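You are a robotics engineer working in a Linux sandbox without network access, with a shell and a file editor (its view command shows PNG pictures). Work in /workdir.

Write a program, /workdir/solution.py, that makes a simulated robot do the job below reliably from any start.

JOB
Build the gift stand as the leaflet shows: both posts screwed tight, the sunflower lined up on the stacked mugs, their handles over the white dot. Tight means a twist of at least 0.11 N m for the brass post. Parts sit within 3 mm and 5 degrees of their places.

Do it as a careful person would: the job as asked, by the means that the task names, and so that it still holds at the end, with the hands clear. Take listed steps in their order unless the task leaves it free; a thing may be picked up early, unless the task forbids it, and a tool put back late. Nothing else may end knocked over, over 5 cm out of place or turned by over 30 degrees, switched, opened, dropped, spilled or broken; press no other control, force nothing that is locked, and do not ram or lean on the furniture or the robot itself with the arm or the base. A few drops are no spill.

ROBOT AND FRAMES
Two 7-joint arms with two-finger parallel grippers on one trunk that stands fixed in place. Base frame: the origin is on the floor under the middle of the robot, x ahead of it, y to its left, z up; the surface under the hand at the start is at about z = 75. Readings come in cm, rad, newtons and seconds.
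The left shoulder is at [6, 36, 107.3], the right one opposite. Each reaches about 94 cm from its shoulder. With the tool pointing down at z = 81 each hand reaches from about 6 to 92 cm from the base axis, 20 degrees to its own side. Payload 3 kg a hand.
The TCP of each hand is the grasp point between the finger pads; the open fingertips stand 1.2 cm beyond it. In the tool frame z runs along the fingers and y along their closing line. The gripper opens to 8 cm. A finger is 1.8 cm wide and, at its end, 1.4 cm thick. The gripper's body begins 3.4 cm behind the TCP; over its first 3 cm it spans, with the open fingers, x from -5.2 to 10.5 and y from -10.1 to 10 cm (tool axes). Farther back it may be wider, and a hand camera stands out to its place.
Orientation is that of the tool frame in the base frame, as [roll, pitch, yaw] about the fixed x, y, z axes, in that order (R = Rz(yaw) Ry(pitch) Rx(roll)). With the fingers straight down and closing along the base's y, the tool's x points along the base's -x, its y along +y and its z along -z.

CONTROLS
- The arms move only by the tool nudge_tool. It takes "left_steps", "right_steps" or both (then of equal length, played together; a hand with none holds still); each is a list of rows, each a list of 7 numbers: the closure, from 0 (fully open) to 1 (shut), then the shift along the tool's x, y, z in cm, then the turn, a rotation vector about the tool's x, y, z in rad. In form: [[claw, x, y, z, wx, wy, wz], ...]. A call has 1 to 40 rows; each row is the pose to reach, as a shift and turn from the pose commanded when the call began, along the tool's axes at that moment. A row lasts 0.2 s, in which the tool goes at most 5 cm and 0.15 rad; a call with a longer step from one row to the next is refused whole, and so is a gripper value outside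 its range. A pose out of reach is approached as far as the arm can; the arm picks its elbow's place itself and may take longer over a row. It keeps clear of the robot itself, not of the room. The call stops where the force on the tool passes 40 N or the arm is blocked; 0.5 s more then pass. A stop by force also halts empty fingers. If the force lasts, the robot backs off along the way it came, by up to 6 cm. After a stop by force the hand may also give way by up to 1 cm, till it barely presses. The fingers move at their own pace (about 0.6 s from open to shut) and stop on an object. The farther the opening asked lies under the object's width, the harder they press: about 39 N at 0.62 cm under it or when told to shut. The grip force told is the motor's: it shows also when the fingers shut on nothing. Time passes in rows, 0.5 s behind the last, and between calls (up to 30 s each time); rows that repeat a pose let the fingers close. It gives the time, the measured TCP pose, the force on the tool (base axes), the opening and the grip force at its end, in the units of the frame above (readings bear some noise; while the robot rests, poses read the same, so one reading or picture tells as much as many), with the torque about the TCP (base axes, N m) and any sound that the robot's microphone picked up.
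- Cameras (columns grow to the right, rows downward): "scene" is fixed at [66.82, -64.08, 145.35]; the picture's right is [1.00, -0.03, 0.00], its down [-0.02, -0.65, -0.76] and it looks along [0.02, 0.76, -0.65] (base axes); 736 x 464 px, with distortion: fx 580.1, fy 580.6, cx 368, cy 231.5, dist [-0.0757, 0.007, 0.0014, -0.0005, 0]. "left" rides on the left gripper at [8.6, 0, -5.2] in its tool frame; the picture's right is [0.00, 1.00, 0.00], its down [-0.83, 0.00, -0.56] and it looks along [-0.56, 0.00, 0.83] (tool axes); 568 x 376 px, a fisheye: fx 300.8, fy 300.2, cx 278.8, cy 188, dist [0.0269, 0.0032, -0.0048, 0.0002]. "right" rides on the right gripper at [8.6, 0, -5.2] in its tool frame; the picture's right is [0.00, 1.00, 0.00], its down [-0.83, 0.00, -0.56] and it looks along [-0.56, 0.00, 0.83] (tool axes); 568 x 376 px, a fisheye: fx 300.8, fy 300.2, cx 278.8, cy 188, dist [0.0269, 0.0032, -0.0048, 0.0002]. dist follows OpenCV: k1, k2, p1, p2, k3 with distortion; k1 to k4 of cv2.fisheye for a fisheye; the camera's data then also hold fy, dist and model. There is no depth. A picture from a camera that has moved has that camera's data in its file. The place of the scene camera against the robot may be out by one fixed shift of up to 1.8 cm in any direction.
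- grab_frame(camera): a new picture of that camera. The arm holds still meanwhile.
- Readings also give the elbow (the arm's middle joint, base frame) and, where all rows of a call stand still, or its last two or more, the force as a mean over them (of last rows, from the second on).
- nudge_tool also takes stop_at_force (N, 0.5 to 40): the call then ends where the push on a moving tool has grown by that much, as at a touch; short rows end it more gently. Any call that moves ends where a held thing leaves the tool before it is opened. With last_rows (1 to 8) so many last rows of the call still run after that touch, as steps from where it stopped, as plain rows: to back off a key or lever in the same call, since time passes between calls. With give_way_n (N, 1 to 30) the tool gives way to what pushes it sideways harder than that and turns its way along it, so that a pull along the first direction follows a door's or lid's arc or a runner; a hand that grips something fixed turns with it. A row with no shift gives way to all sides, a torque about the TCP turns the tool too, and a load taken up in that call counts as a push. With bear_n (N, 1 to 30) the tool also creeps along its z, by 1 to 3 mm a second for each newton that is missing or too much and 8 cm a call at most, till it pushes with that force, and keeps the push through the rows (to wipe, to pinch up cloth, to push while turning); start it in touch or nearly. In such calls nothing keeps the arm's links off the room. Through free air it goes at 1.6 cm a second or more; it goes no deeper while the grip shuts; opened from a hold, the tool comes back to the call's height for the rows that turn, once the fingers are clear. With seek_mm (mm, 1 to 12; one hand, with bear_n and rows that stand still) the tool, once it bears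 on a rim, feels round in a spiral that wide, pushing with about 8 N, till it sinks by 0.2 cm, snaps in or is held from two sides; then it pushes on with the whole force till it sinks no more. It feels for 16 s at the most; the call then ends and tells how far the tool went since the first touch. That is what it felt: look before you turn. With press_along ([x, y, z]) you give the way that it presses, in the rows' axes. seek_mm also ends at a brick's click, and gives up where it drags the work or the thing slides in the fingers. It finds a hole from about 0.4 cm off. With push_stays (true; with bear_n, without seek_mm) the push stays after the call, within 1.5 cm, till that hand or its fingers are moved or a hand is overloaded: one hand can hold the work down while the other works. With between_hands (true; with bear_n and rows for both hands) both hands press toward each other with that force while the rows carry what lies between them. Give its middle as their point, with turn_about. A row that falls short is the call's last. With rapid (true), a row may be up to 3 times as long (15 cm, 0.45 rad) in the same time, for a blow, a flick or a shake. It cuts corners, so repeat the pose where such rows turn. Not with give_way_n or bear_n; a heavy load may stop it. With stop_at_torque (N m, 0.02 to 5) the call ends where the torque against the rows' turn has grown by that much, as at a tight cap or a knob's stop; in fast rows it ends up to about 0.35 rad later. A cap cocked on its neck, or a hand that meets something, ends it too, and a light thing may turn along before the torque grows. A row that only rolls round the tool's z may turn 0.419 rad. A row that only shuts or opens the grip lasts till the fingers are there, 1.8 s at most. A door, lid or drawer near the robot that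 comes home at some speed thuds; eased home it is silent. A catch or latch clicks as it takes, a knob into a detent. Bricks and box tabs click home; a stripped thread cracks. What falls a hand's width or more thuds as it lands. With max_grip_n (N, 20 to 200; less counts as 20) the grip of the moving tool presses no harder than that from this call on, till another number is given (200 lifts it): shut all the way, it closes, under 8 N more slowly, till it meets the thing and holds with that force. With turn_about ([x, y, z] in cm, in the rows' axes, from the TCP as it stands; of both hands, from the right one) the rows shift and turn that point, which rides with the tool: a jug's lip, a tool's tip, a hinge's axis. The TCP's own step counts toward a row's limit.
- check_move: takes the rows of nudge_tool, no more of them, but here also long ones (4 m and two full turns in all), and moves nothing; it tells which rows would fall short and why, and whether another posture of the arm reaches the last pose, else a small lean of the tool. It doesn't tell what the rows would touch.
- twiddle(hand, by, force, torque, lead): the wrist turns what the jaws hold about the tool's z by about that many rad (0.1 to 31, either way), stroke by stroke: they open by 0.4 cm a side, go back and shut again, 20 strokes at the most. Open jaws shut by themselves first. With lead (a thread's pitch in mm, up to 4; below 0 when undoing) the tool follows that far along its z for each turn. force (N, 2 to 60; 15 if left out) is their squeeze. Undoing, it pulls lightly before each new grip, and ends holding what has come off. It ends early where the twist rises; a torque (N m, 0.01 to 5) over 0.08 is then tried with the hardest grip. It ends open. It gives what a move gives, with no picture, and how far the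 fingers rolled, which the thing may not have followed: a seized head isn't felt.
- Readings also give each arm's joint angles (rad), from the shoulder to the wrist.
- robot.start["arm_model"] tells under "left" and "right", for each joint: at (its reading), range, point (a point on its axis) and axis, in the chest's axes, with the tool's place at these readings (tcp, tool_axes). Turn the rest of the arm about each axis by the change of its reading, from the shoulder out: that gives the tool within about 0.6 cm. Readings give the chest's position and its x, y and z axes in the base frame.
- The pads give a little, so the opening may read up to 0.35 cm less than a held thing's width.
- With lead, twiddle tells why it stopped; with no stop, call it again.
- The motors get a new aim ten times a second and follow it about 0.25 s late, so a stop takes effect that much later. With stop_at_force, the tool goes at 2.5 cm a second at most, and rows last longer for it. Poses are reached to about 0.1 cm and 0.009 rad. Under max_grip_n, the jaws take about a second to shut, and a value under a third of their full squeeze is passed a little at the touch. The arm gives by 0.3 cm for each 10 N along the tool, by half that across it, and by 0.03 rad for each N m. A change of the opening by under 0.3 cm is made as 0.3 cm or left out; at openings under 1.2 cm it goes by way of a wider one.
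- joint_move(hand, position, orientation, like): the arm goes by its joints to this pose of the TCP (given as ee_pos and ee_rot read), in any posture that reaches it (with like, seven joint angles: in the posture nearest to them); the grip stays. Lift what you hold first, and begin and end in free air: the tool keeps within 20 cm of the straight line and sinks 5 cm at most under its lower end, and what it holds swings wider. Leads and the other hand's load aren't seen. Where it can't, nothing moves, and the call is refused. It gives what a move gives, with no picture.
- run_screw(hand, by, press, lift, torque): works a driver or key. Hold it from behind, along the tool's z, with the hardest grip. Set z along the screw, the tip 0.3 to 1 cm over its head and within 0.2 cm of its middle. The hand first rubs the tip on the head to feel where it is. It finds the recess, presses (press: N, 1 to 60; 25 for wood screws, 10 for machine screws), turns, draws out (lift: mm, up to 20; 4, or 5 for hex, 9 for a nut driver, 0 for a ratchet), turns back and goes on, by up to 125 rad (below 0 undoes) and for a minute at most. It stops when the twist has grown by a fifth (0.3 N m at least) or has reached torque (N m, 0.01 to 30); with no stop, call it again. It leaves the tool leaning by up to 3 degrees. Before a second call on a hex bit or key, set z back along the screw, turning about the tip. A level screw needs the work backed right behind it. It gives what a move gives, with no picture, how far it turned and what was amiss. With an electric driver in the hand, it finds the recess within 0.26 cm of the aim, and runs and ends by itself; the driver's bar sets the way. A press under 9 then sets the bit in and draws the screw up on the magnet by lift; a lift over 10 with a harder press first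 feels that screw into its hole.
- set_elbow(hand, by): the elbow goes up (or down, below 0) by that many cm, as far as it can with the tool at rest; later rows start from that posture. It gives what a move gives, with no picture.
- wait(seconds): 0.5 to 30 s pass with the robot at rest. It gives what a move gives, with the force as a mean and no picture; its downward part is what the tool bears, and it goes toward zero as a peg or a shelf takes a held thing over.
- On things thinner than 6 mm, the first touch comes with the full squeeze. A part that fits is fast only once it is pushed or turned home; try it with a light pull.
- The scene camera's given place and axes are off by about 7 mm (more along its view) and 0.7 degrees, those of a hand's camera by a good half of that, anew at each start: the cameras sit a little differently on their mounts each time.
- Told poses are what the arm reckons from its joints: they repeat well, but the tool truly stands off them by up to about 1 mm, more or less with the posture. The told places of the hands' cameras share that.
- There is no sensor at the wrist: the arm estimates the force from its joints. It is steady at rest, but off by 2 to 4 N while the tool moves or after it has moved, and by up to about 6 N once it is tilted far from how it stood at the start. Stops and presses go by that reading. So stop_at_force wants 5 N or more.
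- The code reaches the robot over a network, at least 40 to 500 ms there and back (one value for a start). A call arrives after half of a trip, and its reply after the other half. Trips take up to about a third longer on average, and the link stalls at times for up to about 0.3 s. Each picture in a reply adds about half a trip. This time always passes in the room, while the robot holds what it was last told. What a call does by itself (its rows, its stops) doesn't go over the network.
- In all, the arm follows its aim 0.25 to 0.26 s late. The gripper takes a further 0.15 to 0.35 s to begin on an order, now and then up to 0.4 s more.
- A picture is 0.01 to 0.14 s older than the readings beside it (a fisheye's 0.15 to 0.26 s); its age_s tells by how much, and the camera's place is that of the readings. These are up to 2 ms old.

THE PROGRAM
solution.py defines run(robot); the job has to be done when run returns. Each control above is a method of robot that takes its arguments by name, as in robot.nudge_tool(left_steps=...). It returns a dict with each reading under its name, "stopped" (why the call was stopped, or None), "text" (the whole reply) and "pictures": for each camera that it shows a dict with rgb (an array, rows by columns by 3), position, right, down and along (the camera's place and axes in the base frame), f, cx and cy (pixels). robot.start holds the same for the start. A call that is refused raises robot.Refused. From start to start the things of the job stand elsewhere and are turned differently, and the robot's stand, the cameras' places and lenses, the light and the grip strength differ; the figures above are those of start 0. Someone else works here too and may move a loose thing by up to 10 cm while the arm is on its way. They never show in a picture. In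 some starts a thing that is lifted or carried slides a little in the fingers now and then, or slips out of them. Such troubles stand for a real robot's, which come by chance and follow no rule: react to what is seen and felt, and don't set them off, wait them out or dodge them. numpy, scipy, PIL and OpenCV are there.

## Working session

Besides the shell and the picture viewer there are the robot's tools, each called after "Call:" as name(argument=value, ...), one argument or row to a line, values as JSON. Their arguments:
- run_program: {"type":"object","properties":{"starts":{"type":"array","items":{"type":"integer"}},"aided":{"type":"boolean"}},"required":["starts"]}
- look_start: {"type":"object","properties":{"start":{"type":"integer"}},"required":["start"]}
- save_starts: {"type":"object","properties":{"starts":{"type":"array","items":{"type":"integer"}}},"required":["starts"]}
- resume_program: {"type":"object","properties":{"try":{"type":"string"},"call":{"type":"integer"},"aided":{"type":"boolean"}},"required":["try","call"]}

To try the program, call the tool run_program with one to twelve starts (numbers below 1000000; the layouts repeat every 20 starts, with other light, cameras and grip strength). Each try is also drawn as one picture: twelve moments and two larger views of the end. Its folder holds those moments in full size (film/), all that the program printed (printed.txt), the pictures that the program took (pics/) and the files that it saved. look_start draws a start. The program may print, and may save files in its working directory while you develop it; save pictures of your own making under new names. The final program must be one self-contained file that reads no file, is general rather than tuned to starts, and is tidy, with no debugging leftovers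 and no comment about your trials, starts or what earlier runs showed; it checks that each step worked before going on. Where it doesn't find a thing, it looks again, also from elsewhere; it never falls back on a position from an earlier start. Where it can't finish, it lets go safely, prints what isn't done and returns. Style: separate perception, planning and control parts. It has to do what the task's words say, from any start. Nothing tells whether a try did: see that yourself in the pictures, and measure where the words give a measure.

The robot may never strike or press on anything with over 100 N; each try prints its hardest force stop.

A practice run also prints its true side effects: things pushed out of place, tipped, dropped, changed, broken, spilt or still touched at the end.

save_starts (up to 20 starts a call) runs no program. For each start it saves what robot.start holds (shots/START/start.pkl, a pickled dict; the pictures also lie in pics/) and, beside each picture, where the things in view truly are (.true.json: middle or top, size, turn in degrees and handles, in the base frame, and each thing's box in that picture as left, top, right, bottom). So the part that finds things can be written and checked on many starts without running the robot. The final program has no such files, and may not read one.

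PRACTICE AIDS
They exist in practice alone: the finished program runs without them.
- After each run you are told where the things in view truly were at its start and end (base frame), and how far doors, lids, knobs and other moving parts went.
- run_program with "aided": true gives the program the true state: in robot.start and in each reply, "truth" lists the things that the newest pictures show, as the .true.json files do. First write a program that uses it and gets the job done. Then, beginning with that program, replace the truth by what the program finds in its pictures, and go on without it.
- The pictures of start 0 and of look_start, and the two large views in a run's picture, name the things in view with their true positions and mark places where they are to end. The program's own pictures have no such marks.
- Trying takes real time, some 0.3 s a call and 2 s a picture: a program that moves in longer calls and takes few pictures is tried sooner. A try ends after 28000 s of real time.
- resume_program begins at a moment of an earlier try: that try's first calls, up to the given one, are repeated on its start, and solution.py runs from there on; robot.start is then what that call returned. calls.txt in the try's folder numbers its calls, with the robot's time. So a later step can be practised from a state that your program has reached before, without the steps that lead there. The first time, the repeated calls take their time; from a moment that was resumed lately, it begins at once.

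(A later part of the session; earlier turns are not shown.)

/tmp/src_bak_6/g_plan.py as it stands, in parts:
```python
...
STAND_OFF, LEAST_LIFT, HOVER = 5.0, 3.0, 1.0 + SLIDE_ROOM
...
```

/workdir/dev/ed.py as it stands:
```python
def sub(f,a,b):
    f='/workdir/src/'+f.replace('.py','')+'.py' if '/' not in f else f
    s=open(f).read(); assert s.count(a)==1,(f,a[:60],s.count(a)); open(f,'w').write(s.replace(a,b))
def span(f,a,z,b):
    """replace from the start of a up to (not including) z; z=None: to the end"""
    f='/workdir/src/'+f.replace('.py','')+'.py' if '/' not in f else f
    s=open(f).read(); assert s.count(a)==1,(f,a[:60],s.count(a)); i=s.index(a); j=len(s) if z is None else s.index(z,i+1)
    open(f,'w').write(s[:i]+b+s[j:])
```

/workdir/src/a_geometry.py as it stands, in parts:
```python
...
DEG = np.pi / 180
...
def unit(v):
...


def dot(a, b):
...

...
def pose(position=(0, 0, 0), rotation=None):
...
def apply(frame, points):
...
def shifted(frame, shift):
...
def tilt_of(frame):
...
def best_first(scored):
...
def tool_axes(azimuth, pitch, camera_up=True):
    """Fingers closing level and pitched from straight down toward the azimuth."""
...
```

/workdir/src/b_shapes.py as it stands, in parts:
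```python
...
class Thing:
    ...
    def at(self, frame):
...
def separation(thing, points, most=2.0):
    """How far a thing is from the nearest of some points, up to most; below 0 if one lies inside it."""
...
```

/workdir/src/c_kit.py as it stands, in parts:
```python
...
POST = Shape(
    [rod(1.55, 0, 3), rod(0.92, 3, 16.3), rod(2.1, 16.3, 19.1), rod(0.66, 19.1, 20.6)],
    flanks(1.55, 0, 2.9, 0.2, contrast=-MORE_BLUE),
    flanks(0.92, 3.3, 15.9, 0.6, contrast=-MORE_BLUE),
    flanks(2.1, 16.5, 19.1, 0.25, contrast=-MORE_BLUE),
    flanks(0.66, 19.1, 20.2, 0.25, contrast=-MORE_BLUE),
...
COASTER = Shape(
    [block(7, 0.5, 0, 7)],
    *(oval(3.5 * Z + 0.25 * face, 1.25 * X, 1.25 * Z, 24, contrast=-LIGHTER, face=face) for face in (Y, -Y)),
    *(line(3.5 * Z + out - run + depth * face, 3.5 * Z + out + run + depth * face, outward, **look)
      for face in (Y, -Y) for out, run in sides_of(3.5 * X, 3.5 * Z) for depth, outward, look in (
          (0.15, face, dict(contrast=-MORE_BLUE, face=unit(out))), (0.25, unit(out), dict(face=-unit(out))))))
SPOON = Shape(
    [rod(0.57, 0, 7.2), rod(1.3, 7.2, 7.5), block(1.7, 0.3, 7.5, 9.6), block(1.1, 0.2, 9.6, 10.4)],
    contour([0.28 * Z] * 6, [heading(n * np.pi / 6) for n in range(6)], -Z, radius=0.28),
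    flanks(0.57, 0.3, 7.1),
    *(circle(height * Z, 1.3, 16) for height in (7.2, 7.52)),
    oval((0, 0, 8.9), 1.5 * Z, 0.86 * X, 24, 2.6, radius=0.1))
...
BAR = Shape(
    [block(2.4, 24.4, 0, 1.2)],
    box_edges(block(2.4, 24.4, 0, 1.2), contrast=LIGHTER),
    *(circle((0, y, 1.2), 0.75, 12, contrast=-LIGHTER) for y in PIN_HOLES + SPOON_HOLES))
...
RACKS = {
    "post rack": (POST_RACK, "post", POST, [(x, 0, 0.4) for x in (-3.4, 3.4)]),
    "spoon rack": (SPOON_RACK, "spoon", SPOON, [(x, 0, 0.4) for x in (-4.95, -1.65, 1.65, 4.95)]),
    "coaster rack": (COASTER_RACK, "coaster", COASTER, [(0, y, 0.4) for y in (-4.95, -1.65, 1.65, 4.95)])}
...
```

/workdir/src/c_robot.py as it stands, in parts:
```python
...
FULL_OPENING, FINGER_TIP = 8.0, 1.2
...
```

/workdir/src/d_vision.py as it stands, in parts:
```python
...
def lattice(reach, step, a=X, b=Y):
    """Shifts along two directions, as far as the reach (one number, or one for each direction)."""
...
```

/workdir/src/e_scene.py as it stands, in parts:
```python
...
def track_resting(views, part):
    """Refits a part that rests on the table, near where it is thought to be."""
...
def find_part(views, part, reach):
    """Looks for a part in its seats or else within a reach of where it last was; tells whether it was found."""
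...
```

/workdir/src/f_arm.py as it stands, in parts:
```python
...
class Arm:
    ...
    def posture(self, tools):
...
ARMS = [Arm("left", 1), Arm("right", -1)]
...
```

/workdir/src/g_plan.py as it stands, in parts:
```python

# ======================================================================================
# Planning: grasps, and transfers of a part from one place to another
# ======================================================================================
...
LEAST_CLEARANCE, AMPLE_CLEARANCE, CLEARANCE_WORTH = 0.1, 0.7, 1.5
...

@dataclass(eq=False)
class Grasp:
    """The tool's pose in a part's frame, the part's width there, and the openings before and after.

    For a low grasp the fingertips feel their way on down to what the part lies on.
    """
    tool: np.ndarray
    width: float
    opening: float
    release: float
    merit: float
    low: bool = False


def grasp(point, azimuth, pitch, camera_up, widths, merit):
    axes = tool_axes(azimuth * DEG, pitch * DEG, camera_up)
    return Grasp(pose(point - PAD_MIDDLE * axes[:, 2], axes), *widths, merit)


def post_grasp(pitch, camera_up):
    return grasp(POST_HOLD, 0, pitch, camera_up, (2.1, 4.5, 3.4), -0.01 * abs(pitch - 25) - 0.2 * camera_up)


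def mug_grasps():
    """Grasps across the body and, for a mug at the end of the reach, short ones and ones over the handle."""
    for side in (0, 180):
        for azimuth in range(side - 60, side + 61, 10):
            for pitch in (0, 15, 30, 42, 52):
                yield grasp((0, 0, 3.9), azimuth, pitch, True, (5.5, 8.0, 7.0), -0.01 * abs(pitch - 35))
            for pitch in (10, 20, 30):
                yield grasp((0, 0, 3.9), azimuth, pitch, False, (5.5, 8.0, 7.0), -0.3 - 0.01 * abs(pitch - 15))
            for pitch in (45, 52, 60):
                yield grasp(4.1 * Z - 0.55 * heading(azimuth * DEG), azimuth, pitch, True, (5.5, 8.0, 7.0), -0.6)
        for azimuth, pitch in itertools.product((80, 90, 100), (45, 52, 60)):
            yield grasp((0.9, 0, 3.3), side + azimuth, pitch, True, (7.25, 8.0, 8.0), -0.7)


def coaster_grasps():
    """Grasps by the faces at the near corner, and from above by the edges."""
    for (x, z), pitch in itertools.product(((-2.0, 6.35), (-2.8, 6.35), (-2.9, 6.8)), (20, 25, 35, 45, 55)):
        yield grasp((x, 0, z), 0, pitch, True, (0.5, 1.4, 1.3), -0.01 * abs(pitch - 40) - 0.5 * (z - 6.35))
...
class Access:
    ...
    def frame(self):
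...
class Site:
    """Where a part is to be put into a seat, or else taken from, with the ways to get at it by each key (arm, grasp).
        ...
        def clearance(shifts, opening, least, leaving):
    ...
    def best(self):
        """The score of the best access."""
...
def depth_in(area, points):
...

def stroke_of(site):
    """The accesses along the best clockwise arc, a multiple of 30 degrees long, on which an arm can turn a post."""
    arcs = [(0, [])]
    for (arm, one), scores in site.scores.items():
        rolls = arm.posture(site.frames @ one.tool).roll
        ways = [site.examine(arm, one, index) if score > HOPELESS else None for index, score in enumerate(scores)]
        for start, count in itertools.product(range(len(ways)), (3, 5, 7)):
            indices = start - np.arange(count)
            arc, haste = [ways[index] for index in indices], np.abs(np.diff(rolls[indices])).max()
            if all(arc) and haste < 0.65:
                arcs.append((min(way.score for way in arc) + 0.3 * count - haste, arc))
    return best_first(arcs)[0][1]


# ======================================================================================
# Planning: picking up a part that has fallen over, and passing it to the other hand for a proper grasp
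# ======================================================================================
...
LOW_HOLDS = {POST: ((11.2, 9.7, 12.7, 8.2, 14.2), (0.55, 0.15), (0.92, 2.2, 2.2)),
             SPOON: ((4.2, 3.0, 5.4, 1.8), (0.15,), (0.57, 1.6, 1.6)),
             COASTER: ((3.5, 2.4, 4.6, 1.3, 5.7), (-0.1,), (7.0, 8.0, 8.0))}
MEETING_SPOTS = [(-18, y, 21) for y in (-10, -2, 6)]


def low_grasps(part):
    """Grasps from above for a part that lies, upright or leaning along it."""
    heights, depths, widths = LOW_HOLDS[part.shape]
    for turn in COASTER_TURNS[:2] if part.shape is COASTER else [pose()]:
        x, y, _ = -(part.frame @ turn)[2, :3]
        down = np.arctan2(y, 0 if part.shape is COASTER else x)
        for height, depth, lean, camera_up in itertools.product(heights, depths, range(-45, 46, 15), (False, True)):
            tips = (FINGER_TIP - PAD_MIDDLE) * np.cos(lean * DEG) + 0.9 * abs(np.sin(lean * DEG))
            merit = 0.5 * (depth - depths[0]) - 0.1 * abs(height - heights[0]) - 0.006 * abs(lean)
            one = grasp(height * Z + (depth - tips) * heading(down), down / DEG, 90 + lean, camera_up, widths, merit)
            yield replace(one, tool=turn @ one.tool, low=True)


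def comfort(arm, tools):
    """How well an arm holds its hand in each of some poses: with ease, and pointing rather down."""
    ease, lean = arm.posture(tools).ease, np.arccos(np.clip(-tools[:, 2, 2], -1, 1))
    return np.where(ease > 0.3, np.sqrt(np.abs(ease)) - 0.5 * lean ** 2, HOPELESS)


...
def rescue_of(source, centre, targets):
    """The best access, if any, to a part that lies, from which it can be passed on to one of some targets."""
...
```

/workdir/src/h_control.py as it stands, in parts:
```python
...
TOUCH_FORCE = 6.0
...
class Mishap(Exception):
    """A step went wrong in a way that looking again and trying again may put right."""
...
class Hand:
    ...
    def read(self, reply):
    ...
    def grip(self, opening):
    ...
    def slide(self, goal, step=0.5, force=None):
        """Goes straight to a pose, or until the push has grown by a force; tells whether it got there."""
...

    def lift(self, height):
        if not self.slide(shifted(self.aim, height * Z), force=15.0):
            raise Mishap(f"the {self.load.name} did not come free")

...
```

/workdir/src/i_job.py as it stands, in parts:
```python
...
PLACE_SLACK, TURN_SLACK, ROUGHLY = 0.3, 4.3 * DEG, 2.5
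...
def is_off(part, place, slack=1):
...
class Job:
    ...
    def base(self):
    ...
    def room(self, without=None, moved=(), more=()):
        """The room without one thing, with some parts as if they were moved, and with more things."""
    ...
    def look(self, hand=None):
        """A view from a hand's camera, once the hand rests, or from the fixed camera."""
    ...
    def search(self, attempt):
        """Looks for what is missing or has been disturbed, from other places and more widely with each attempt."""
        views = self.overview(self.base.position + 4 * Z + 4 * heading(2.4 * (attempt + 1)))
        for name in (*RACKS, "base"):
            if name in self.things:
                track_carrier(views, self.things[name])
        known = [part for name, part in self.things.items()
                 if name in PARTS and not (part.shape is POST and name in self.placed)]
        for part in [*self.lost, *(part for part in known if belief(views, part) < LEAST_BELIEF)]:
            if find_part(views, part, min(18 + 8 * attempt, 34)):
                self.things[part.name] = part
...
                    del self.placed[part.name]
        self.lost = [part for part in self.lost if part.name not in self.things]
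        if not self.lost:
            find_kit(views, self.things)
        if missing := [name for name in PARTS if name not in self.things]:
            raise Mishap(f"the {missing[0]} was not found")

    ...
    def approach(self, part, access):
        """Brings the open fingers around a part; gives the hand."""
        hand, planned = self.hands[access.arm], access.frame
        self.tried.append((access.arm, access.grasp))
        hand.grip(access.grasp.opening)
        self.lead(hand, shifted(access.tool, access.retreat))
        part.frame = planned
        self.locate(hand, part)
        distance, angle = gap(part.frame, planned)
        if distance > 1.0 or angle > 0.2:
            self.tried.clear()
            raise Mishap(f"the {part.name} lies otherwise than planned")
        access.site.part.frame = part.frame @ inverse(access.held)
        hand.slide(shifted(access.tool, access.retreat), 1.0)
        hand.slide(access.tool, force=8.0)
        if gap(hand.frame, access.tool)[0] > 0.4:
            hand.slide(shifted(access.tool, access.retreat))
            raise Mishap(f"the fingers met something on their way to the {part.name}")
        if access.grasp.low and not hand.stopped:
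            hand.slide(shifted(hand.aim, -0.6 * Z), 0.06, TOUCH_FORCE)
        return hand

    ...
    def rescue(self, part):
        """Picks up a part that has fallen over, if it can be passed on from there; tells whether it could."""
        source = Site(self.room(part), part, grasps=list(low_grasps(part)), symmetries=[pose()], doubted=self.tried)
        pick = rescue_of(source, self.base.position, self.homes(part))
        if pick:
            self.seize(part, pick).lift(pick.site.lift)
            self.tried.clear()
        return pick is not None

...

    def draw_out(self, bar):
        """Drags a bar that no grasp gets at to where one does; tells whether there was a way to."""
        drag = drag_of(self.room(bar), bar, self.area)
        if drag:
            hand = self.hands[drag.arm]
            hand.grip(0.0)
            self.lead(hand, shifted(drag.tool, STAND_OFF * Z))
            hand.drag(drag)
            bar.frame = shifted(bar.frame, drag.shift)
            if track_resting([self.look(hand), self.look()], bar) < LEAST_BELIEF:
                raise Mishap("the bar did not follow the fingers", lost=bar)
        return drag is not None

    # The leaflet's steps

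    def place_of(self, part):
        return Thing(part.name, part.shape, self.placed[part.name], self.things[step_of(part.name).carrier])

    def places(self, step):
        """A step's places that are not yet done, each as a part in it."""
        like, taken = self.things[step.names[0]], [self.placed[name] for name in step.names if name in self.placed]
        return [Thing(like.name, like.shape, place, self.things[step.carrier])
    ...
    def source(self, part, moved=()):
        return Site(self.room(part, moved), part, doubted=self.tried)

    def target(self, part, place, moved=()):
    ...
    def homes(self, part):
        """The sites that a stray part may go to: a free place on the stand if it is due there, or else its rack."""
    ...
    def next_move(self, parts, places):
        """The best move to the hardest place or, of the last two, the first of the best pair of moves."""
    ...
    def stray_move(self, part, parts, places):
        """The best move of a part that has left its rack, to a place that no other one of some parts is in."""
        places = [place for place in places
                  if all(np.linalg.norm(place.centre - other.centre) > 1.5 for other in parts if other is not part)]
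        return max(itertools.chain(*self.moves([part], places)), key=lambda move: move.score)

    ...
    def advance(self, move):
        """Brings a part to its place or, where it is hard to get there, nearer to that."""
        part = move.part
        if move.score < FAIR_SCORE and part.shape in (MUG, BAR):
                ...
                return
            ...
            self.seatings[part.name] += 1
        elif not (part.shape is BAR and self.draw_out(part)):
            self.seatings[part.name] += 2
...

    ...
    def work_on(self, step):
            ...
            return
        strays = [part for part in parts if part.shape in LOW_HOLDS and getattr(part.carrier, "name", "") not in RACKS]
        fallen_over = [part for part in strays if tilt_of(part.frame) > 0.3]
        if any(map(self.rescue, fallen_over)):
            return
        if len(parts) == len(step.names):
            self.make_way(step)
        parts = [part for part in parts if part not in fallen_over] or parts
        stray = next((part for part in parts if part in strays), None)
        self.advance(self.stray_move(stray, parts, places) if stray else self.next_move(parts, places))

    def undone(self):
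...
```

```bash
cd /workdir; cat > /tmp/e4.py <<'E'
from ed import *
s=open('/workdir/src/g_plan.py').read()
i=s.index('@dataclass\nclass Drag:'); j=s.index('def stroke_of(')
s=s[:i]+s[j:]
new='''@dataclass
class Drag:
    """Shut fingertips bear on a part at this tool pose, and draw it along by the shift."""
    arm: Arm
    tool: np.ndarray
    shift: np.ndarray


def presses(room, part, shift):
    """Yields the drags that shift a part, as (score, drag). A spoon is best pushed by its collar, the rest pulled."""
    points, height = DRAG_HOLDS[part.shape]
    length = part.frame[:3, 1 if part.shape is BAR else 2]
    azimuths = np.arctan2(length[1], length[0]) + np.pi / 2 * np.arange(1, 5, 2 if part.shape is BAR else 1)
    for arm, azimuth, point, lean in itertools.product(ARMS, azimuths, apply(part.frame, points), range(-20, 21, 5)):
        axes = tool_axes(azimuth, lean * DEG)
        tool = pose(point + height * Z - FINGER_TIP * axes[:, 2], axes)
        path = [shifted(tool, share * shift) for share in np.linspace(0, 1, 7)]
        path += [shifted(end, rise * Z) for end in (path[0], path[-1]) for rise in (2, STAND_OFF)]
        if arm.posture(np.array(path)).ease.min() > 0.3:
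            least = min(room.clearance(arm, there, 0.0) for there in path)
            lead = np.dot(point - part.centre, unit(shift)) * (-0.1 if part.shape is SPOON else 0.03)
            if least > LEAST_CLEARANCE:
                yield min(least, 1.0) + lead - 0.015 * abs(lean), Drag(arm, tool, shift)


def drag_of(room, part, area):
    """The shortest drag, if there is one, that draws a hemmed-in part that lies level to where it is well grasped."""
    if part.shape is BAR:
        shifts = lattice((0, 12), 1.0, X, part.frame[:3, 1])
    else:
        shifts = lattice(12, 1.0) if has_fallen(part) and abs(part.frame[2, 2]) < 0.2 else []
    snug = min(separation(part, room.points), 0) - 0.1
    for shift in sorted(shifts, key=np.linalg.norm)[1:]:
        path = [part.at(shifted(part.frame, share * shift)) for share in (1, 0.75, 0.5, 0.25)]
        if depth_in(area, [path[0].centre]) > 3 and all(separation(there, room.points) > snug for there in path):
            if source_of(room, path[0]).best() > 1.5:
                for _, drag in best_first(presses(room, part, shift)):
                    return drag


'''
k=s.index('# ======================================================================================\n# Planning: where to look from')
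open('/workdir/src/g_plan.py','w').write(s[:k]+new+s[k:])
sub('g_plan','# Planning: picking up a part that has fallen over, and passing it to the other hand for a proper grasp','# Planning: getting at a part that has fallen over or is hemmed in, and passing it to the other hand')
sub('g_plan','''MEETING_SPOTS = [(-18, y, 21) for y in (-10, -2, 6)]

''','''MEETING_SPOTS = [(-18, y, 21) for y in (-10, -2, 6)]

# The points within a part that lies over which it may be pressed and dragged, and how far under its top they are.
DRAG_HOLDS = {BAR: ([(0, y, 0.6) for y in range(-10, 11, 2)], 0.6), POST: (np.outer((7, 10, 13), Z), 0.46),
              SPOON: (np.outer((3.0, 5.6, 9.1), Z), 0.29), COASTER: (np.outer((2, 3.5, 5), Z), 0.25)}


def has_fallen(part):
    return part.shape in LOW_HOLDS and tilt_of(part.frame) > 0.3

''')
sub('g_plan','''            merit = 0.5 * (depth - depths[0]) - 0.1 * abs(height - heights[0]) - 0.006 * abs(lean)
''','''            merit = 0.3 + 0.5 * (depth - depths[0]) - 0.1 * abs(height - heights[0]) - 0.012 * abs(lean)
''')
sub('g_plan','''def comfort(arm, tools):''','''def source_of(room, part, doubted=()):
    """The site from which a part is to be taken."""
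    if has_fallen(part):
        return Site(room, part, grasps=list(low_grasps(part)), symmetries=[pose()], doubted=doubted)
    return Site(room, part, doubted=doubted)


def comfort(arm, tools):''')
sub('i_job','''        return Site(self.room(part, moved), part, doubted=self.tried)
''','''        return source_of(self.room(part, moved), part, self.tried)
''')
sub('i_job','''        source = Site(self.room(part), part, grasps=list(low_grasps(part)), symmetries=[pose()], doubted=self.tried)
        pick = rescue_of(source, self.base.position, self.homes(part))
''','''        pick = rescue_of(self.source(part), self.base.position, self.homes(part))
''')
span('i_job','    def draw_out(self, bar):','    # The leaflet','''    def draw_out(self, part):
        """Drags a part that no grasp gets at to where one does; tells whether there was a way to."""
        drag = drag_of(self.room(part), part, self.area)
        if drag:
            hand = self.hands[drag.arm]
            hand.grip(0.0)
            self.lead(hand, shifted(drag.tool, STAND_OFF * Z))
            hand.drag(drag)
            part.frame = shifted(part.frame, drag.shift)
            if track_resting([self.look(hand), self.look()], part) < LEAST_BELIEF:
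                raise Mishap(f"the {part.name} did not follow the fingers", lost=part)
        return drag is not None

''')
sub('i_job','elif not (part.shape is BAR and self.draw_out(part)):','elif not self.draw_out(part):')
sub('i_job','''        fallen_over = [part for part in strays if tilt_of(part.frame) > 0.3]
        if any(map(self.rescue, fallen_over)):
''','''        if any(self.rescue(part) for part in parts if has_fallen(part)):
''')
sub('i_job','''        strays = [part for part in parts if part.shape in LOW_HOLDS and getattr(part.carrier, "name", "") not in RACKS]
''','')
sub('i_job','''        parts = [part for part in parts if part not in fallen_over] or parts
        stray = next((part for part in parts if part in strays), None)
        self.advance(self.stray_move(stray, parts, places) if stray else self.next_move(parts, places))
''','''        parts = [part for part in parts if not has_fallen(part)] or parts
        strays = [part for part in parts if not (part.carrier and part.carrier.name in RACKS)]
        self.advance(self.stray_move(strays[0], parts, places) if strays else self.next_move(parts, places))
''')
sub('i_job','''        """The best move of a part that has left its rack, to a place that no other one of some parts is in."""''','''        """The best move of a part that is in no rack, to a place that no other one of some parts is in."""''')
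sub('i_job','''            hand.slide(shifted(hand.aim, -0.6 * Z), 0.06, TOUCH_FORCE)
''','''            hand.feel_down()
''')
sub('h_control','''    def lift(self, height):''','''    def feel_down(self):
        """Lowers the fingertips a little further, till they touch, and eases them off."""
        self.slide(shifted(self.aim, -0.6 * Z), 0.06, TOUCH_FORCE)
        self.slide(shifted(self.aim, (self.frame[2, 3] + 0.04 - self.aim[2, 3]) * Z))

    def lift(self, height):''')
sub('i_job','''            if find_part(views, part, min(18 + 8 * attempt, 34)):
                self.things[part.name] = part
                if part.name in self.placed and is_off(part, self.place_of(part), ROUGHLY):
                    del self.placed[part.name]
''','''            if find_part(views, part, min(18 + 8 * attempt, 34)):
                self.things[part.name] = part
                if part.name in self.placed and is_off(part, self.place_of(part), ROUGHLY):
                    del self.placed[part.name]
''')
E
./py /tmp/e4.py; awk 'length>120{print FILENAME": "FNR}' src/*.py; grep -n "def search" -A22 src/i_job.py
```

```text
127:    def search(self, attempt):
128-        """Looks for what is missing or has been disturbed, from other places and more widely with each attempt."""
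129-        views = self.overview(self.base.position + 4 * Z + 4 * heading(2.4 * (attempt + 1)))
130-        for name in (*RACKS, "base"):
131-            if name in self.things:
132-                track_carrier(views, self.things[name])
133-        known = [part for name, part in self.things.items()
134-                 if name in PARTS and not (part.shape is POST and name in self.placed)]
135-        for part in [*self.lost, *(part for part in known if belief(views, part) < LEAST_BELIEF)]:
136-            if find_part(views, part, min(18 + 8 * attempt, 34)):
137-                self.things[part.name] = part
138-                if part.name in self.placed and is_off(part, self.place_of(part), ROUGHLY):
139-                    del self.placed[part.name]
140-        self.lost = [part for part in self.lost if part.name not in self.things]
141-        if not self.lost:
142-            find_kit(views, self.things)
143-        if missing := [name for name in PARTS if name not in self.things]:
144-            raise Mishap(f"the {missing[0]} was not found")
145-
146-    # Handling one part
147-
148-    def locate_held(self, hand, watcher=None, carrier=None):
149-        """Refits a hand's load, and a carrier, to views from that hand and from a watcher or the fixed camera."""
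```

```bash
cd /workdir && wc -l src/*.py && ls dev && ls runs | tail -30 && cat dev/mk.py
```

```text
   109 src/a_geometry.py
   223 src/b_shapes.py
    95 src/c_kit.py
    27 src/c_robot.py
   287 src/d_vision.py
   379 src/e_scene.py
   161 src/f_arm.py
   526 src/g_plan.py
   226 src/h_control.py
   495 src/i_job.py
  2528 total
base.py
base0.py
cal.pkl
calv.py
cam.py
data.py
dry.py
e1.py
e2.py
ed.py
evalp.py
evs.py
fake.py
fall.py
fall2.py
fallen.pkl
hand.py
hand0.py
hand1.py
hooks.py
kin.py
landed.pkl
lay.py
lg.sh
lib.py
mk.py
mont.py
pfit.py
putv.py
rep.py
replay.py
resc.py
resc2.py
resc3.py
resc4.py
scal.py
seatv.py
see.py
show.py
shp.py
surv.py
top.py
vw.py
why.py
x_drop.py
x_near.py
x_twist.py
031_start53
031_start65
031_start67
031_start68
031_start74
031_start77
031_start78
032_start65
033_start81
033_start84
033_start86
033_start87
033_start90
033_start92
033_start95
033_start96
034_start100
034_start102
034_start103
034_start105
034_start108
034_start109
034_start111
034_start113
034_start114
034_start117
034_start118
034_start119
035_start0
036_start100
# mk.py [final] | [stop=name] [from=run:call] [extra=file]
import sys,glob,zlib,base64
A=dict(a.split('=') for a in sys.argv[1:] if '=' in a)
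s=''.join(open(f).read() for f in sorted(glob.glob('/workdir/src/*.py')))
if 'final' not in sys.argv:
    st,call='',0
    if 'from' in A:
        r,call=A['from'].split(':'); call=int(call); st=base64.b64encode(zlib.compress(open(glob.glob('/workdir/runs/%s*'%r)[0]+'/s%04d.pkl'%call,'rb').read())).decode()
    s+='\nCALL0, STOP_AT, STATE = %d, %r, %r\n'%(call,A.get('stop'),st)+open('/workdir/dev/hooks.py').read()
    if 'extra' in A: s+=open(A['extra']).read()
compile(s,'solution.py','exec'); open('/workdir/solution.py','w').write(s)
```

```bash
cd /workdir && cat src/i_job.py
```

```text
# ======================================================================================
# The job
# ======================================================================================

PLACE_SLACK, TURN_SLACK, ROUGHLY = 0.3, 4.3 * DEG, 2.5
FAIR_SCORE, WORTHWHILE = 1.25, 0.3
PATIENCE, MOST_SEARCHES, MOST_SEATINGS, LEAST_BELIEF = 10, 4, 4, 0.4
DITHER = [(0, 0), (0, 0), (0, 1), (0, -1), (1, 0), (-1, 0), (1, 1), (-1, -1), (1, -1), (-1, 1), (0, 2), (0, -2)]


def is_off(part, place, slack=1):
    angle = tilt_of(part.frame) if part.shape is POST else gap(part.frame, place.frame)[1]
    return np.linalg.norm(part.centre - place.centre) > slack * PLACE_SLACK or angle > slack * TURN_SLACK


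class Job:
    """things is what is known to be on the table; placed gives the place of each part that is on the stand."""

    def __init__(self, robot):
        self.robot, self.mount = robot, Offset()
        self.hands = {arm: Hand(robot, arm) for arm in ARMS}
        self.things, self.placed, self.area = {}, {}, None
        self.tried, self.lost, self.loose_post, self.seatings = [], [], None, collections.Counter()

    @property
    def base(self):
        return self.things["base"]

    @property
    def table(self):
        """The table's height or, until that is known, a height that is well above the things on it."""
        return self.base.position[2] - BASE_HEIGHT if self.things else TABLE_GUESS[2] + 22

    def room(self, without=None, moved=(), more=()):
        """The room without one thing, with some parts as if they were moved, and with more things."""
        things = {**self.things, **{part.name: part for part in moved}}
        return Room(self.table, [*(things[name] for name in things if not without or name != without.name), *more])

    def partner(self, hand):
        return next(other for other in self.hands.values() if other is not hand)

    def go(self, hand, goal):
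        """Brings a hand to a pose; if its posture is in the way or turns out twisted, by way of its parking."""
        room = self.room(hand.load, more=padded(self.partner(hand).parts()))
        if not hand.travel(goal, room) or hand.twisted():
            aside = parking(hand.arm, hand.aim)
            if hand.travel(aside, room) or hand.twisted():
                hand.untwist(aside)
            if not hand.travel(goal, room):
                raise Mishap(f"the {hand.arm.side} arm has no clear way")

    def park(self, hand):
        goal = parking(hand.arm, hand.aim)
        if gap(hand.aim, goal)[0] > 1:
            self.go(hand, goal)

    def lead(self, hand, goal):
        """Brings a hand to a pose, once the other one is out of its way, unless that one holds something out."""
        if not self.partner(hand).load:
            self.park(self.partner(hand))
        self.go(hand, goal)

    def back_off(self, hand):
        room = self.room(more=padded(self.partner(hand).parts()))
        hand.slide(shifted(hand.aim, way_out(room, hand.arm, hand.aim, hand.width)), force=10.0)

    # Looking

    def look(self, hand=None):
        """A view from a hand's camera, once the hand rests, or from the fixed camera."""
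        if hand:
            hand.rest()
        camera = hand.arm.side if hand else "scene"
        picture = self.robot.grab_frame(camera=camera)["pictures"][camera]
        arms = [part for other in self.hands.values() for part in other.parts()]
        return View(picture, hand and hand.frame, (hand or self).mount, arms, self.things)

    def inspect(self, hands, carrier):
        """Views from some hands, None being the fixed camera; a carrier is refitted to them."""
        views = [self.look(hand) for hand in hands]
        if carrier and track_carrier(views, carrier) < 0.25:
            raise Mishap(f"the {carrier.name} does not show")
        return views

    def watch(self, hand, access):
        """Brings the other hand to where it sees a hand's load and its place from the side; gives it if it could."""
        watcher, load = self.partner(hand), hand.load
        tool = access.frame @ inverse(load.local)
        room = self.room(more=[*hand.parts(), *hand.parts(tool), *hand.parts(shifted(tool, access.retreat))])
        blockers = [*hand.parts(), *(thing for thing in self.things.values() if thing is not load)]
        points = surface_of([load, load.at(access.frame)])[::5]
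        for goal in itertools.islice(vantages(watcher.arm, room, blockers, points, tool[:3, 1]), 4):
            with contextlib.suppress(Mishap):
                self.go(watcher, goal)
                watcher.grip(FULL_OPENING)
                return watcher

    def overview(self, centre):
        """Views from those lookouts around a centre that the hands get to, and lastly from the fixed camera."""
        views = []
        for arm, hand in self.hands.items():
            for eye, *turn in SURVEYS[arm.side]:
                with contextlib.suppress(Mishap):
                    self.lead(hand, lookout(arm, centre + eye, *turn))
                    hand.grip(FULL_OPENING)
                    views.append(self.look(hand))
            self.park(hand)
        return [*views, self.look()]

    def survey(self):
        """Finds the base, looks over the table around it from both hands, and finds the kit in those views."""
        views = [self.look(hand) for hand in (*self.hands.values(), None)]
        for _ in range(3):
            *views, fixed = self.overview(find_base(views).position)
            if len(views) >= 6 and (base := calibrate(views)):
                break
            views.append(fixed)
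        else:
            raise Mishap("the base was not found")
        self.things["base"] = base
        find_kit(views, self.things)
        calibrate_fixed(fixed)
        self.area = self.room().area()

    def search(self, attempt):
        """Looks for what is missing or has been disturbed, from other places and more widely with each attempt."""
        views = self.overview(self.base.position + 4 * Z + 4 * heading(2.4 * (attempt + 1)))
        for name in (*RACKS, "base"):
            if name in self.things:
                track_carrier(views, self.things[name])
        known = [part for name, part in self.things.items()
                 if name in PARTS and not (part.shape is POST and name in self.placed)]
        for part in [*self.lost, *(part for part in known if belief(views, part) < LEAST_BELIEF)]:
            if find_part(views, part, min(18 + 8 * attempt, 34)):
                self.things[part.name] = part
                if part.name in self.placed and is_off(part, self.place_of(part), ROUGHLY):
                    del self.placed[part.name]
        self.lost = [part for part in self.lost if part.name not in self.things]
        if not self.lost:
            find_kit(views, self.things)
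        if missing := [name for name in PARTS if name not in self.things]:
            raise Mishap(f"the {missing[0]} was not found")

    # Handling one part

    def locate_held(self, hand, watcher=None, carrier=None):
        """Refits a hand's load, and a carrier, to views from that hand and from a watcher or the fixed camera."""
        views = self.inspect([hand, watcher], carrier)
        if track_held(views, hand.load) < 0.3:
            raise Mishap(f"the {hand.load.name} does not show in the fingers")
        if hand.grasp.low and hand.load.shape is SPOON:
            find_bowl(views, hand.load)

    def locate(self, hand, part):
        """Refits a part that a hand is about to grasp; a post on its stud goes by the stand alone."""
        if part is self.partner(hand).load:
            self.locate_held(part.carrier, hand)
            return
        views = self.inspect([hand], part.carrier)
        if part is not self.loose_post:
            if (track_seated(views, part, part.frame) if part.carrier else track_resting(views, part)) < LEAST_BELIEF:
                raise Mishap(f"the {part.name} is not where it was", lost=part)

    def approach(self, part, access):
        """Brings the open fingers around a part; gives the hand."""
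        hand, planned = self.hands[access.arm], access.frame
        self.tried.append((access.arm, access.grasp))
        hand.grip(access.grasp.opening)
        self.lead(hand, shifted(access.tool, access.retreat))
        part.frame = planned
        self.locate(hand, part)
        distance, angle = gap(part.frame, planned)
        if distance > 1.0 or angle > 0.2:
            self.tried.clear()
            raise Mishap(f"the {part.name} lies otherwise than planned")
        access.site.part.frame = part.frame @ inverse(access.held)
        hand.slide(shifted(access.tool, access.retreat), 1.0)
        hand.slide(access.tool, force=8.0)
        if gap(hand.frame, access.tool)[0] > 0.4:
            hand.slide(shifted(access.tool, access.retreat))
            raise Mishap(f"the fingers met something on their way to the {part.name}")
        if access.grasp.low and not hand.stopped:
            hand.feel_down()
        return hand

    def seize(self, part, access):
        """Grips a part; if the other hand held it, that one lets go. Gives the hand."""
        hand, grasp = self.approach(part, access), access.grasp
        hand.grip(0.0)
        if abs(hand.width - grasp.width + 0.1) > 0.35:
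            hand.release(grasp.opening, access.retreat)
            raise Mishap(f"the fingers did not get hold of the {part.name}", lost=None if part.carrier else part)
        if part is (giver := self.partner(hand)).load:
            giver.release(giver.grasp.release, -STAND_OFF * giver.aim[:3, 2])
        hand.take(part, grasp)
        return hand

    def replan(self, hand, access):
        """An access that suits the way in which the part really lies in the fingers."""
        held = replace(access.grasp, tool=inverse(hand.load.local))
        distance, angle = gap(held.tool, access.grasp.tool)
        if distance > 0.4 or angle > 0.06:
            access = access.site.access_as_held(hand.arm, held)
        if not access:
            raise Mishap(f"the {hand.load.name} has slid too far in the fingers")
        return access

    def insert(self, hand, access):
        """Lowers the held part into its seat, watched from two sides; gives the watcher and the access as used."""
        part, seat, hover, watcher = hand.load, access.site.seat, access.site.lift * Z, None

        def tool(shift):
            return shifted(access.frame, shift) @ inverse(part.local)

        def astray():
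            distance, angle = gap(hand.aim, tool(hover))
            return distance > 0.7 or angle > 0.06

        for offset in DITHER:
            if astray():
                self.lead(hand, tool(hover))
                watcher = self.watch(hand, access)
            self.locate_held(hand, watcher, access.site.part.carrier)
            access = self.replan(hand, access)
            if not astray():
                if hand.lower(tool([*np.multiply(offset, seat.play), 0]), seat):
                    return watcher, access
                hand.slide(tool(hover), 0.4, 2 * TOUCH_FORCE)
        raise Mishap(f"the {part.name} does not go into its seat")

    def put(self, hand, access):
        """Seats the held part, lets go of it, and sees how it sits."""
        part, site = hand.load, access.site
        watcher, access = self.insert(hand, access)
        if site.seat.sway:
            lean = (access.frame @ inverse(access.alike))[:3, 2] - site.part.frame[:3, 2]
            hand.slide(shifted(hand.aim, site.seat.sway * unit(lean)))
        hand.release(access.grasp.release, access.retreat)
        part.frame = part.frame @ inverse(access.alike)
        part.ride(site.part.carrier)
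        views = self.inspect([hand, watcher], part.carrier)
        if track_seated(views, part, shifted(site.part.frame, site.seat.rest * Z)) < LEAST_BELIEF:
            raise Mishap(f"the {part.name} did not stay where it was put", lost=part)

    def put_back(self, hand, access):
        """Puts the held part where it was taken from or, failing that, sets it down there by feel."""
        part = hand.load
        try:
            track_held([self.look(hand), self.look()], part)
            self.put(hand, self.replan(hand, access))
        except Mishap:
            if not hand.load:
                raise
            self.lead(hand, shifted(access.tool, (access.site.lift + SLIDE_ROOM) * Z))
            hand.set_down(self.table)
            raise Mishap(f"the {part.name} had to be set down", lost=part) from None

    def set_down(self, hand):
        """Lays what a hand holds on free table."""
        with contextlib.suppress(Mishap):
            self.lead(hand, over_free_table(self.room(hand.load), self.area, hand.arm, hand.aim, hand.load))
        if hand.load:
            hand.set_down(self.table)

    def carry(self, part, way):
        """Takes a part and puts it. If that fails, puts it back."""
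        hand = self.seize(part, way.pick)
        try:
            hand.lift(way.pick.site.lift)
            self.put(hand, way.put)
        except Mishap:
            if hand.load:
                self.put_back(hand, way.pick)
            raise
        self.tried.clear()

    def rescue(self, part):
        """Picks up a part that has fallen over, if it can be passed on from there; tells whether it could."""
        pick = rescue_of(self.source(part), self.base.position, self.homes(part))
        if pick:
            self.seize(part, pick).lift(pick.site.lift)
            self.tried.clear()
        return pick is not None

    def deliver(self, hand):
        """Seats what a hand is left holding; if its grasp will not do for that, by way of the other hand."""
        self.locate_held(hand)
        part, targets = hand.load, self.homes(hand.load)
        held = replace(hand.grasp, tool=inverse(part.local))
        puts = [put for target in targets if not held.low and (put := target.access_as_held(hand.arm, held))]
        if not puts:
            passes = meetings(self.room(part), self.base.position, hand.arm, part, held, targets)
            if not (passes := list(itertools.islice(passes, 1 + 2 * len(self.tried)))):
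                self.set_down(hand)
                raise Mishap(f"the {part.name} had to be set down", lost=part)
            tool, way = passes[-1]
            self.tried.append((hand.arm, held))
            self.lead(hand, tool)
            hand, puts = self.seize(part, way.pick), [way.put]
        self.put(hand, max(puts, key=lambda put: put.score))
        self.tried.clear()

    def screw(self, post):
        """Runs a post down its thread, and strokes on until the fingers slip on it with more twist than is asked."""
        arc = stroke_of(Site(self.room(post), post, grasps=SCREW_GRASPS, doubted=self.tried, lift=0.1))
        if not arc:
            raise Mishap(f"no arm can turn the {post.name}")
        hand = self.approach(post, arc[0])
        path = [turned(hand.aim, -Z * STROKE_STEP * index, apply(post.frame, POST_HOLD))
                for index in range(2 * len(arc) - 1)]
        while len(path) > 5 and not hand.reaches(path):
            path = path[:-2]
        try:
            tight = hand.tighten(path, arc[0].grasp)
        finally:
            hand.release(arc[0].grasp.opening, min(arc, key=lambda way: gap(way.tool, hand.frame)[1]).retreat)
        if not tight:
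            raise Mishap(f"the {post.name} did not get tight")
        post.local, self.loose_post = self.placed[post.name], None
        self.tried.clear()
        self.inspect([hand], self.base)

    def draw_out(self, part):
        """Drags a part that no grasp gets at to where one does; tells whether there was a way to."""
        drag = drag_of(self.room(part), part, self.area)
        if drag:
            hand = self.hands[drag.arm]
            hand.grip(0.0)
            self.lead(hand, shifted(drag.tool, STAND_OFF * Z))
            hand.drag(drag)
            part.frame = shifted(part.frame, drag.shift)
            if track_resting([self.look(hand), self.look()], part) < LEAST_BELIEF:
                raise Mishap(f"the {part.name} did not follow the fingers", lost=part)
        return drag is not None

    # The leaflet's steps

    def place_of(self, part):
        return Thing(part.name, part.shape, self.placed[part.name], self.things[step_of(part.name).carrier])

    def places(self, step):
        """A step's places that are not yet done, each as a part in it."""
        like, taken = self.things[step.names[0]], [self.placed[name] for name in step.names if name in self.placed]
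        return [Thing(like.name, like.shape, place, self.things[step.carrier])
                for place in step.places if not any(place is other for other in taken)]

    def source(self, part, moved=()):
        return source_of(self.room(part, moved), part, self.tried)

    def target(self, part, place, moved=()):
        return Site(self.room(part, moved), place, HANDLING[part.shape].seat, HANDLING[part.shape].leeway)

    def homes(self, part):
        """The sites that a stray part may go to: a free place on the stand if it is due there, or else its rack."""
        due = part.name in step_of(self.undone()[0]).names
        return [Site(self.room(part), seat, leeway=[(pose(), -0.5)]) if seat.carrier.name in RACKS
                else self.target(part, seat)
                for seat in free_seats(self.things, part) if due or seat.carrier.name in RACKS]

    def moves(self, parts, places, moved=()):
        """For each of the places, the best move of each of some like parts to it."""
        sources = {part: self.source(part, moved) for part in parts}
        targets = [self.target(parts[0], place, moved) for place in places]
        return [[Move(part, source, target, next(transfers(source, target), None)) for part, source in sources.items()]
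                for target in targets]

    def next_move(self, parts, places):
        """The best move to the hardest place or, of the last two, the first of the best pair of moves."""
        def pair_score(move):
            last = self.moves([part for part in parts if part is not move.part],
                              [place for place in places if place.local is not move.target.part.local],
                              [move.part.at(move.target.part.frame)])[0][0]
            return joint_score(move.score, last.score), move.score

        table = self.moves(parts, places)
        if len(parts) == 2:
            return max(itertools.chain(*table), key=lambda move: (move.way is not None, *pair_score(move)))
        return min((max(row, key=lambda move: move.score) for row in table), key=lambda move: move.score)

    def stray_move(self, part, parts, places):
        """The best move of a part that is in no rack, to a place that no other one of some parts is in."""
        places = [place for place in places
                  if all(np.linalg.norm(place.centre - other.centre) > 1.5 for other in parts if other is not part)]
        return max(itertools.chain(*self.moves([part], places)), key=lambda move: move.score)

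    def stage(self, part, source, target, score):
        """Moves a part to a spot from where it goes to the target with a clearly better score, if there is one."""
        way = stopover(source, target, self.area)
        if way and way.score > score + WORTHWHILE:
            self.carry(part, way)
            return True

    def make_way(self, step):
        """Moves to a stopover each later part that would be hard to get at once a step's parts are on the stand."""
        coming = [self.things[name].at(place.frame) for name, place in zip(step.names, self.places(step))]
        for later in STEPS[STEPS.index(step) + 1:]:
            part = self.things[later.names[0]]
            if part.shape in (MUG, BAR) and (score := self.source(part, coming).best()) < FAIR_SCORE:
                if (source := self.source(part)).best() > score + WORTHWHILE:
                    self.stage(part, source, self.target(part, self.places(later)[0], coming), score)

    def advance(self, move):
        """Brings a part to its place or, where it is hard to get there, nearer to that."""
        part = move.part
        if move.score < FAIR_SCORE and part.shape in (MUG, BAR):
            if self.stage(part, move.source, move.target, move.score):
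                return
        if move.way:
            self.carry(part, move.way)
            self.seatings[part.name] += 1
        elif not self.draw_out(part):
            self.seatings[part.name] += 2
            raise Mishap(f"no grasp brings the {part.name} to its place", lost=part)

    def accept(self, part, place):
        """Notes a part as placed if it sits in a place, and tells so. After some seatings, roughly will do."""
        seated = place.at(shifted(place.frame, HANDLING[part.shape].seat.rest * Z))
        if is_off(part, seated, 1 if self.seatings[part.name] < MOST_SEATINGS else ROUGHLY):
            return False
        if is_off(part, seated):
            print(f"The {part.name} may sit a little off its place.")
        self.placed[part.name] = place.local
        part.ride(place.carrier)
        if part.shape is POST:
            self.loose_post, part.frame = part, seated.frame
        return True

    def work_on(self, step):
        """Takes a step further by one part. Those that have left their racks come first, if they can be got at."""
        parts, places = [self.things[name] for name in step.names if name not in self.placed], self.places(step)
        if any(self.accept(part, place) for part in parts for place in places):
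            return
        if any(self.rescue(part) for part in parts if has_fallen(part)):
            return
        if len(parts) == len(step.names):
            self.make_way(step)
        parts = [part for part in parts if not has_fallen(part)] or parts
        strays = [part for part in parts if not (part.carrier and part.carrier.name in RACKS)]
        self.advance(self.stray_move(strays[0], parts, places) if strays else self.next_move(parts, places))

    def undone(self):
        return [name for name in PARTS if name not in self.placed or self.things.get(name, 0) is self.loose_post]

    def note_loss(self, part):
        """Takes a part off the known things, and the hand that had it away from there."""
        self.lost.append(self.things.pop(part.name))
        self.back_off(min(self.hands.values(), key=lambda hand: np.linalg.norm(hand.frame[:3, 3] - part.centre)))

    def build(self):
        """Works on the first step that is not done, again and again, till all are done or one is given up."""
        rounds, mishaps, searches = collections.Counter(), collections.Counter(), 0
        while undone := self.undone():
            step = step_of(undone[0])
            rounds[step] += 1
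            if rounds[step] > 4 * PATIENCE:
                raise Mishap(f"the {undone[0]} gets no nearer to its place")
            laden = next((hand for hand in self.hands.values() if hand.load), None)
            searches = 0 if all(name in self.things for name in PARTS) else searches + 1
            try:
                if laden:
                    self.deliver(laden)
                elif searches:
                    self.search(searches - 1)
                elif self.loose_post:
                    self.screw(self.loose_post)
                else:
                    self.work_on(step)
            except Mishap as mishap:
                mishaps[step] += 1
                if mishap.lost:
                    self.note_loss(mishap.lost)
                if mishaps[step] > PATIENCE or searches >= MOST_SEARCHES:
                    raise

    def finish(self):
        """Sets down what is still held, and takes the hands away."""
        for hand in self.hands.values():
            if hand.load:
                self.set_down(hand)
                self.back_off(hand)
        for hand in self.hands.values():
            self.park(hand)


def run(robot):
    job = Job(robot)
    for stages in ((job.survey, job.build), (job.finish,)):
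        try:
            for stage in stages:
                stage()
        except (Mishap, robot.Refused) as trouble:
            print(f"Stopped: {trouble}.")
    print(f"Not done: {', '.join(job.undone())}." if job.undone() else "The gift stand is built.")
```

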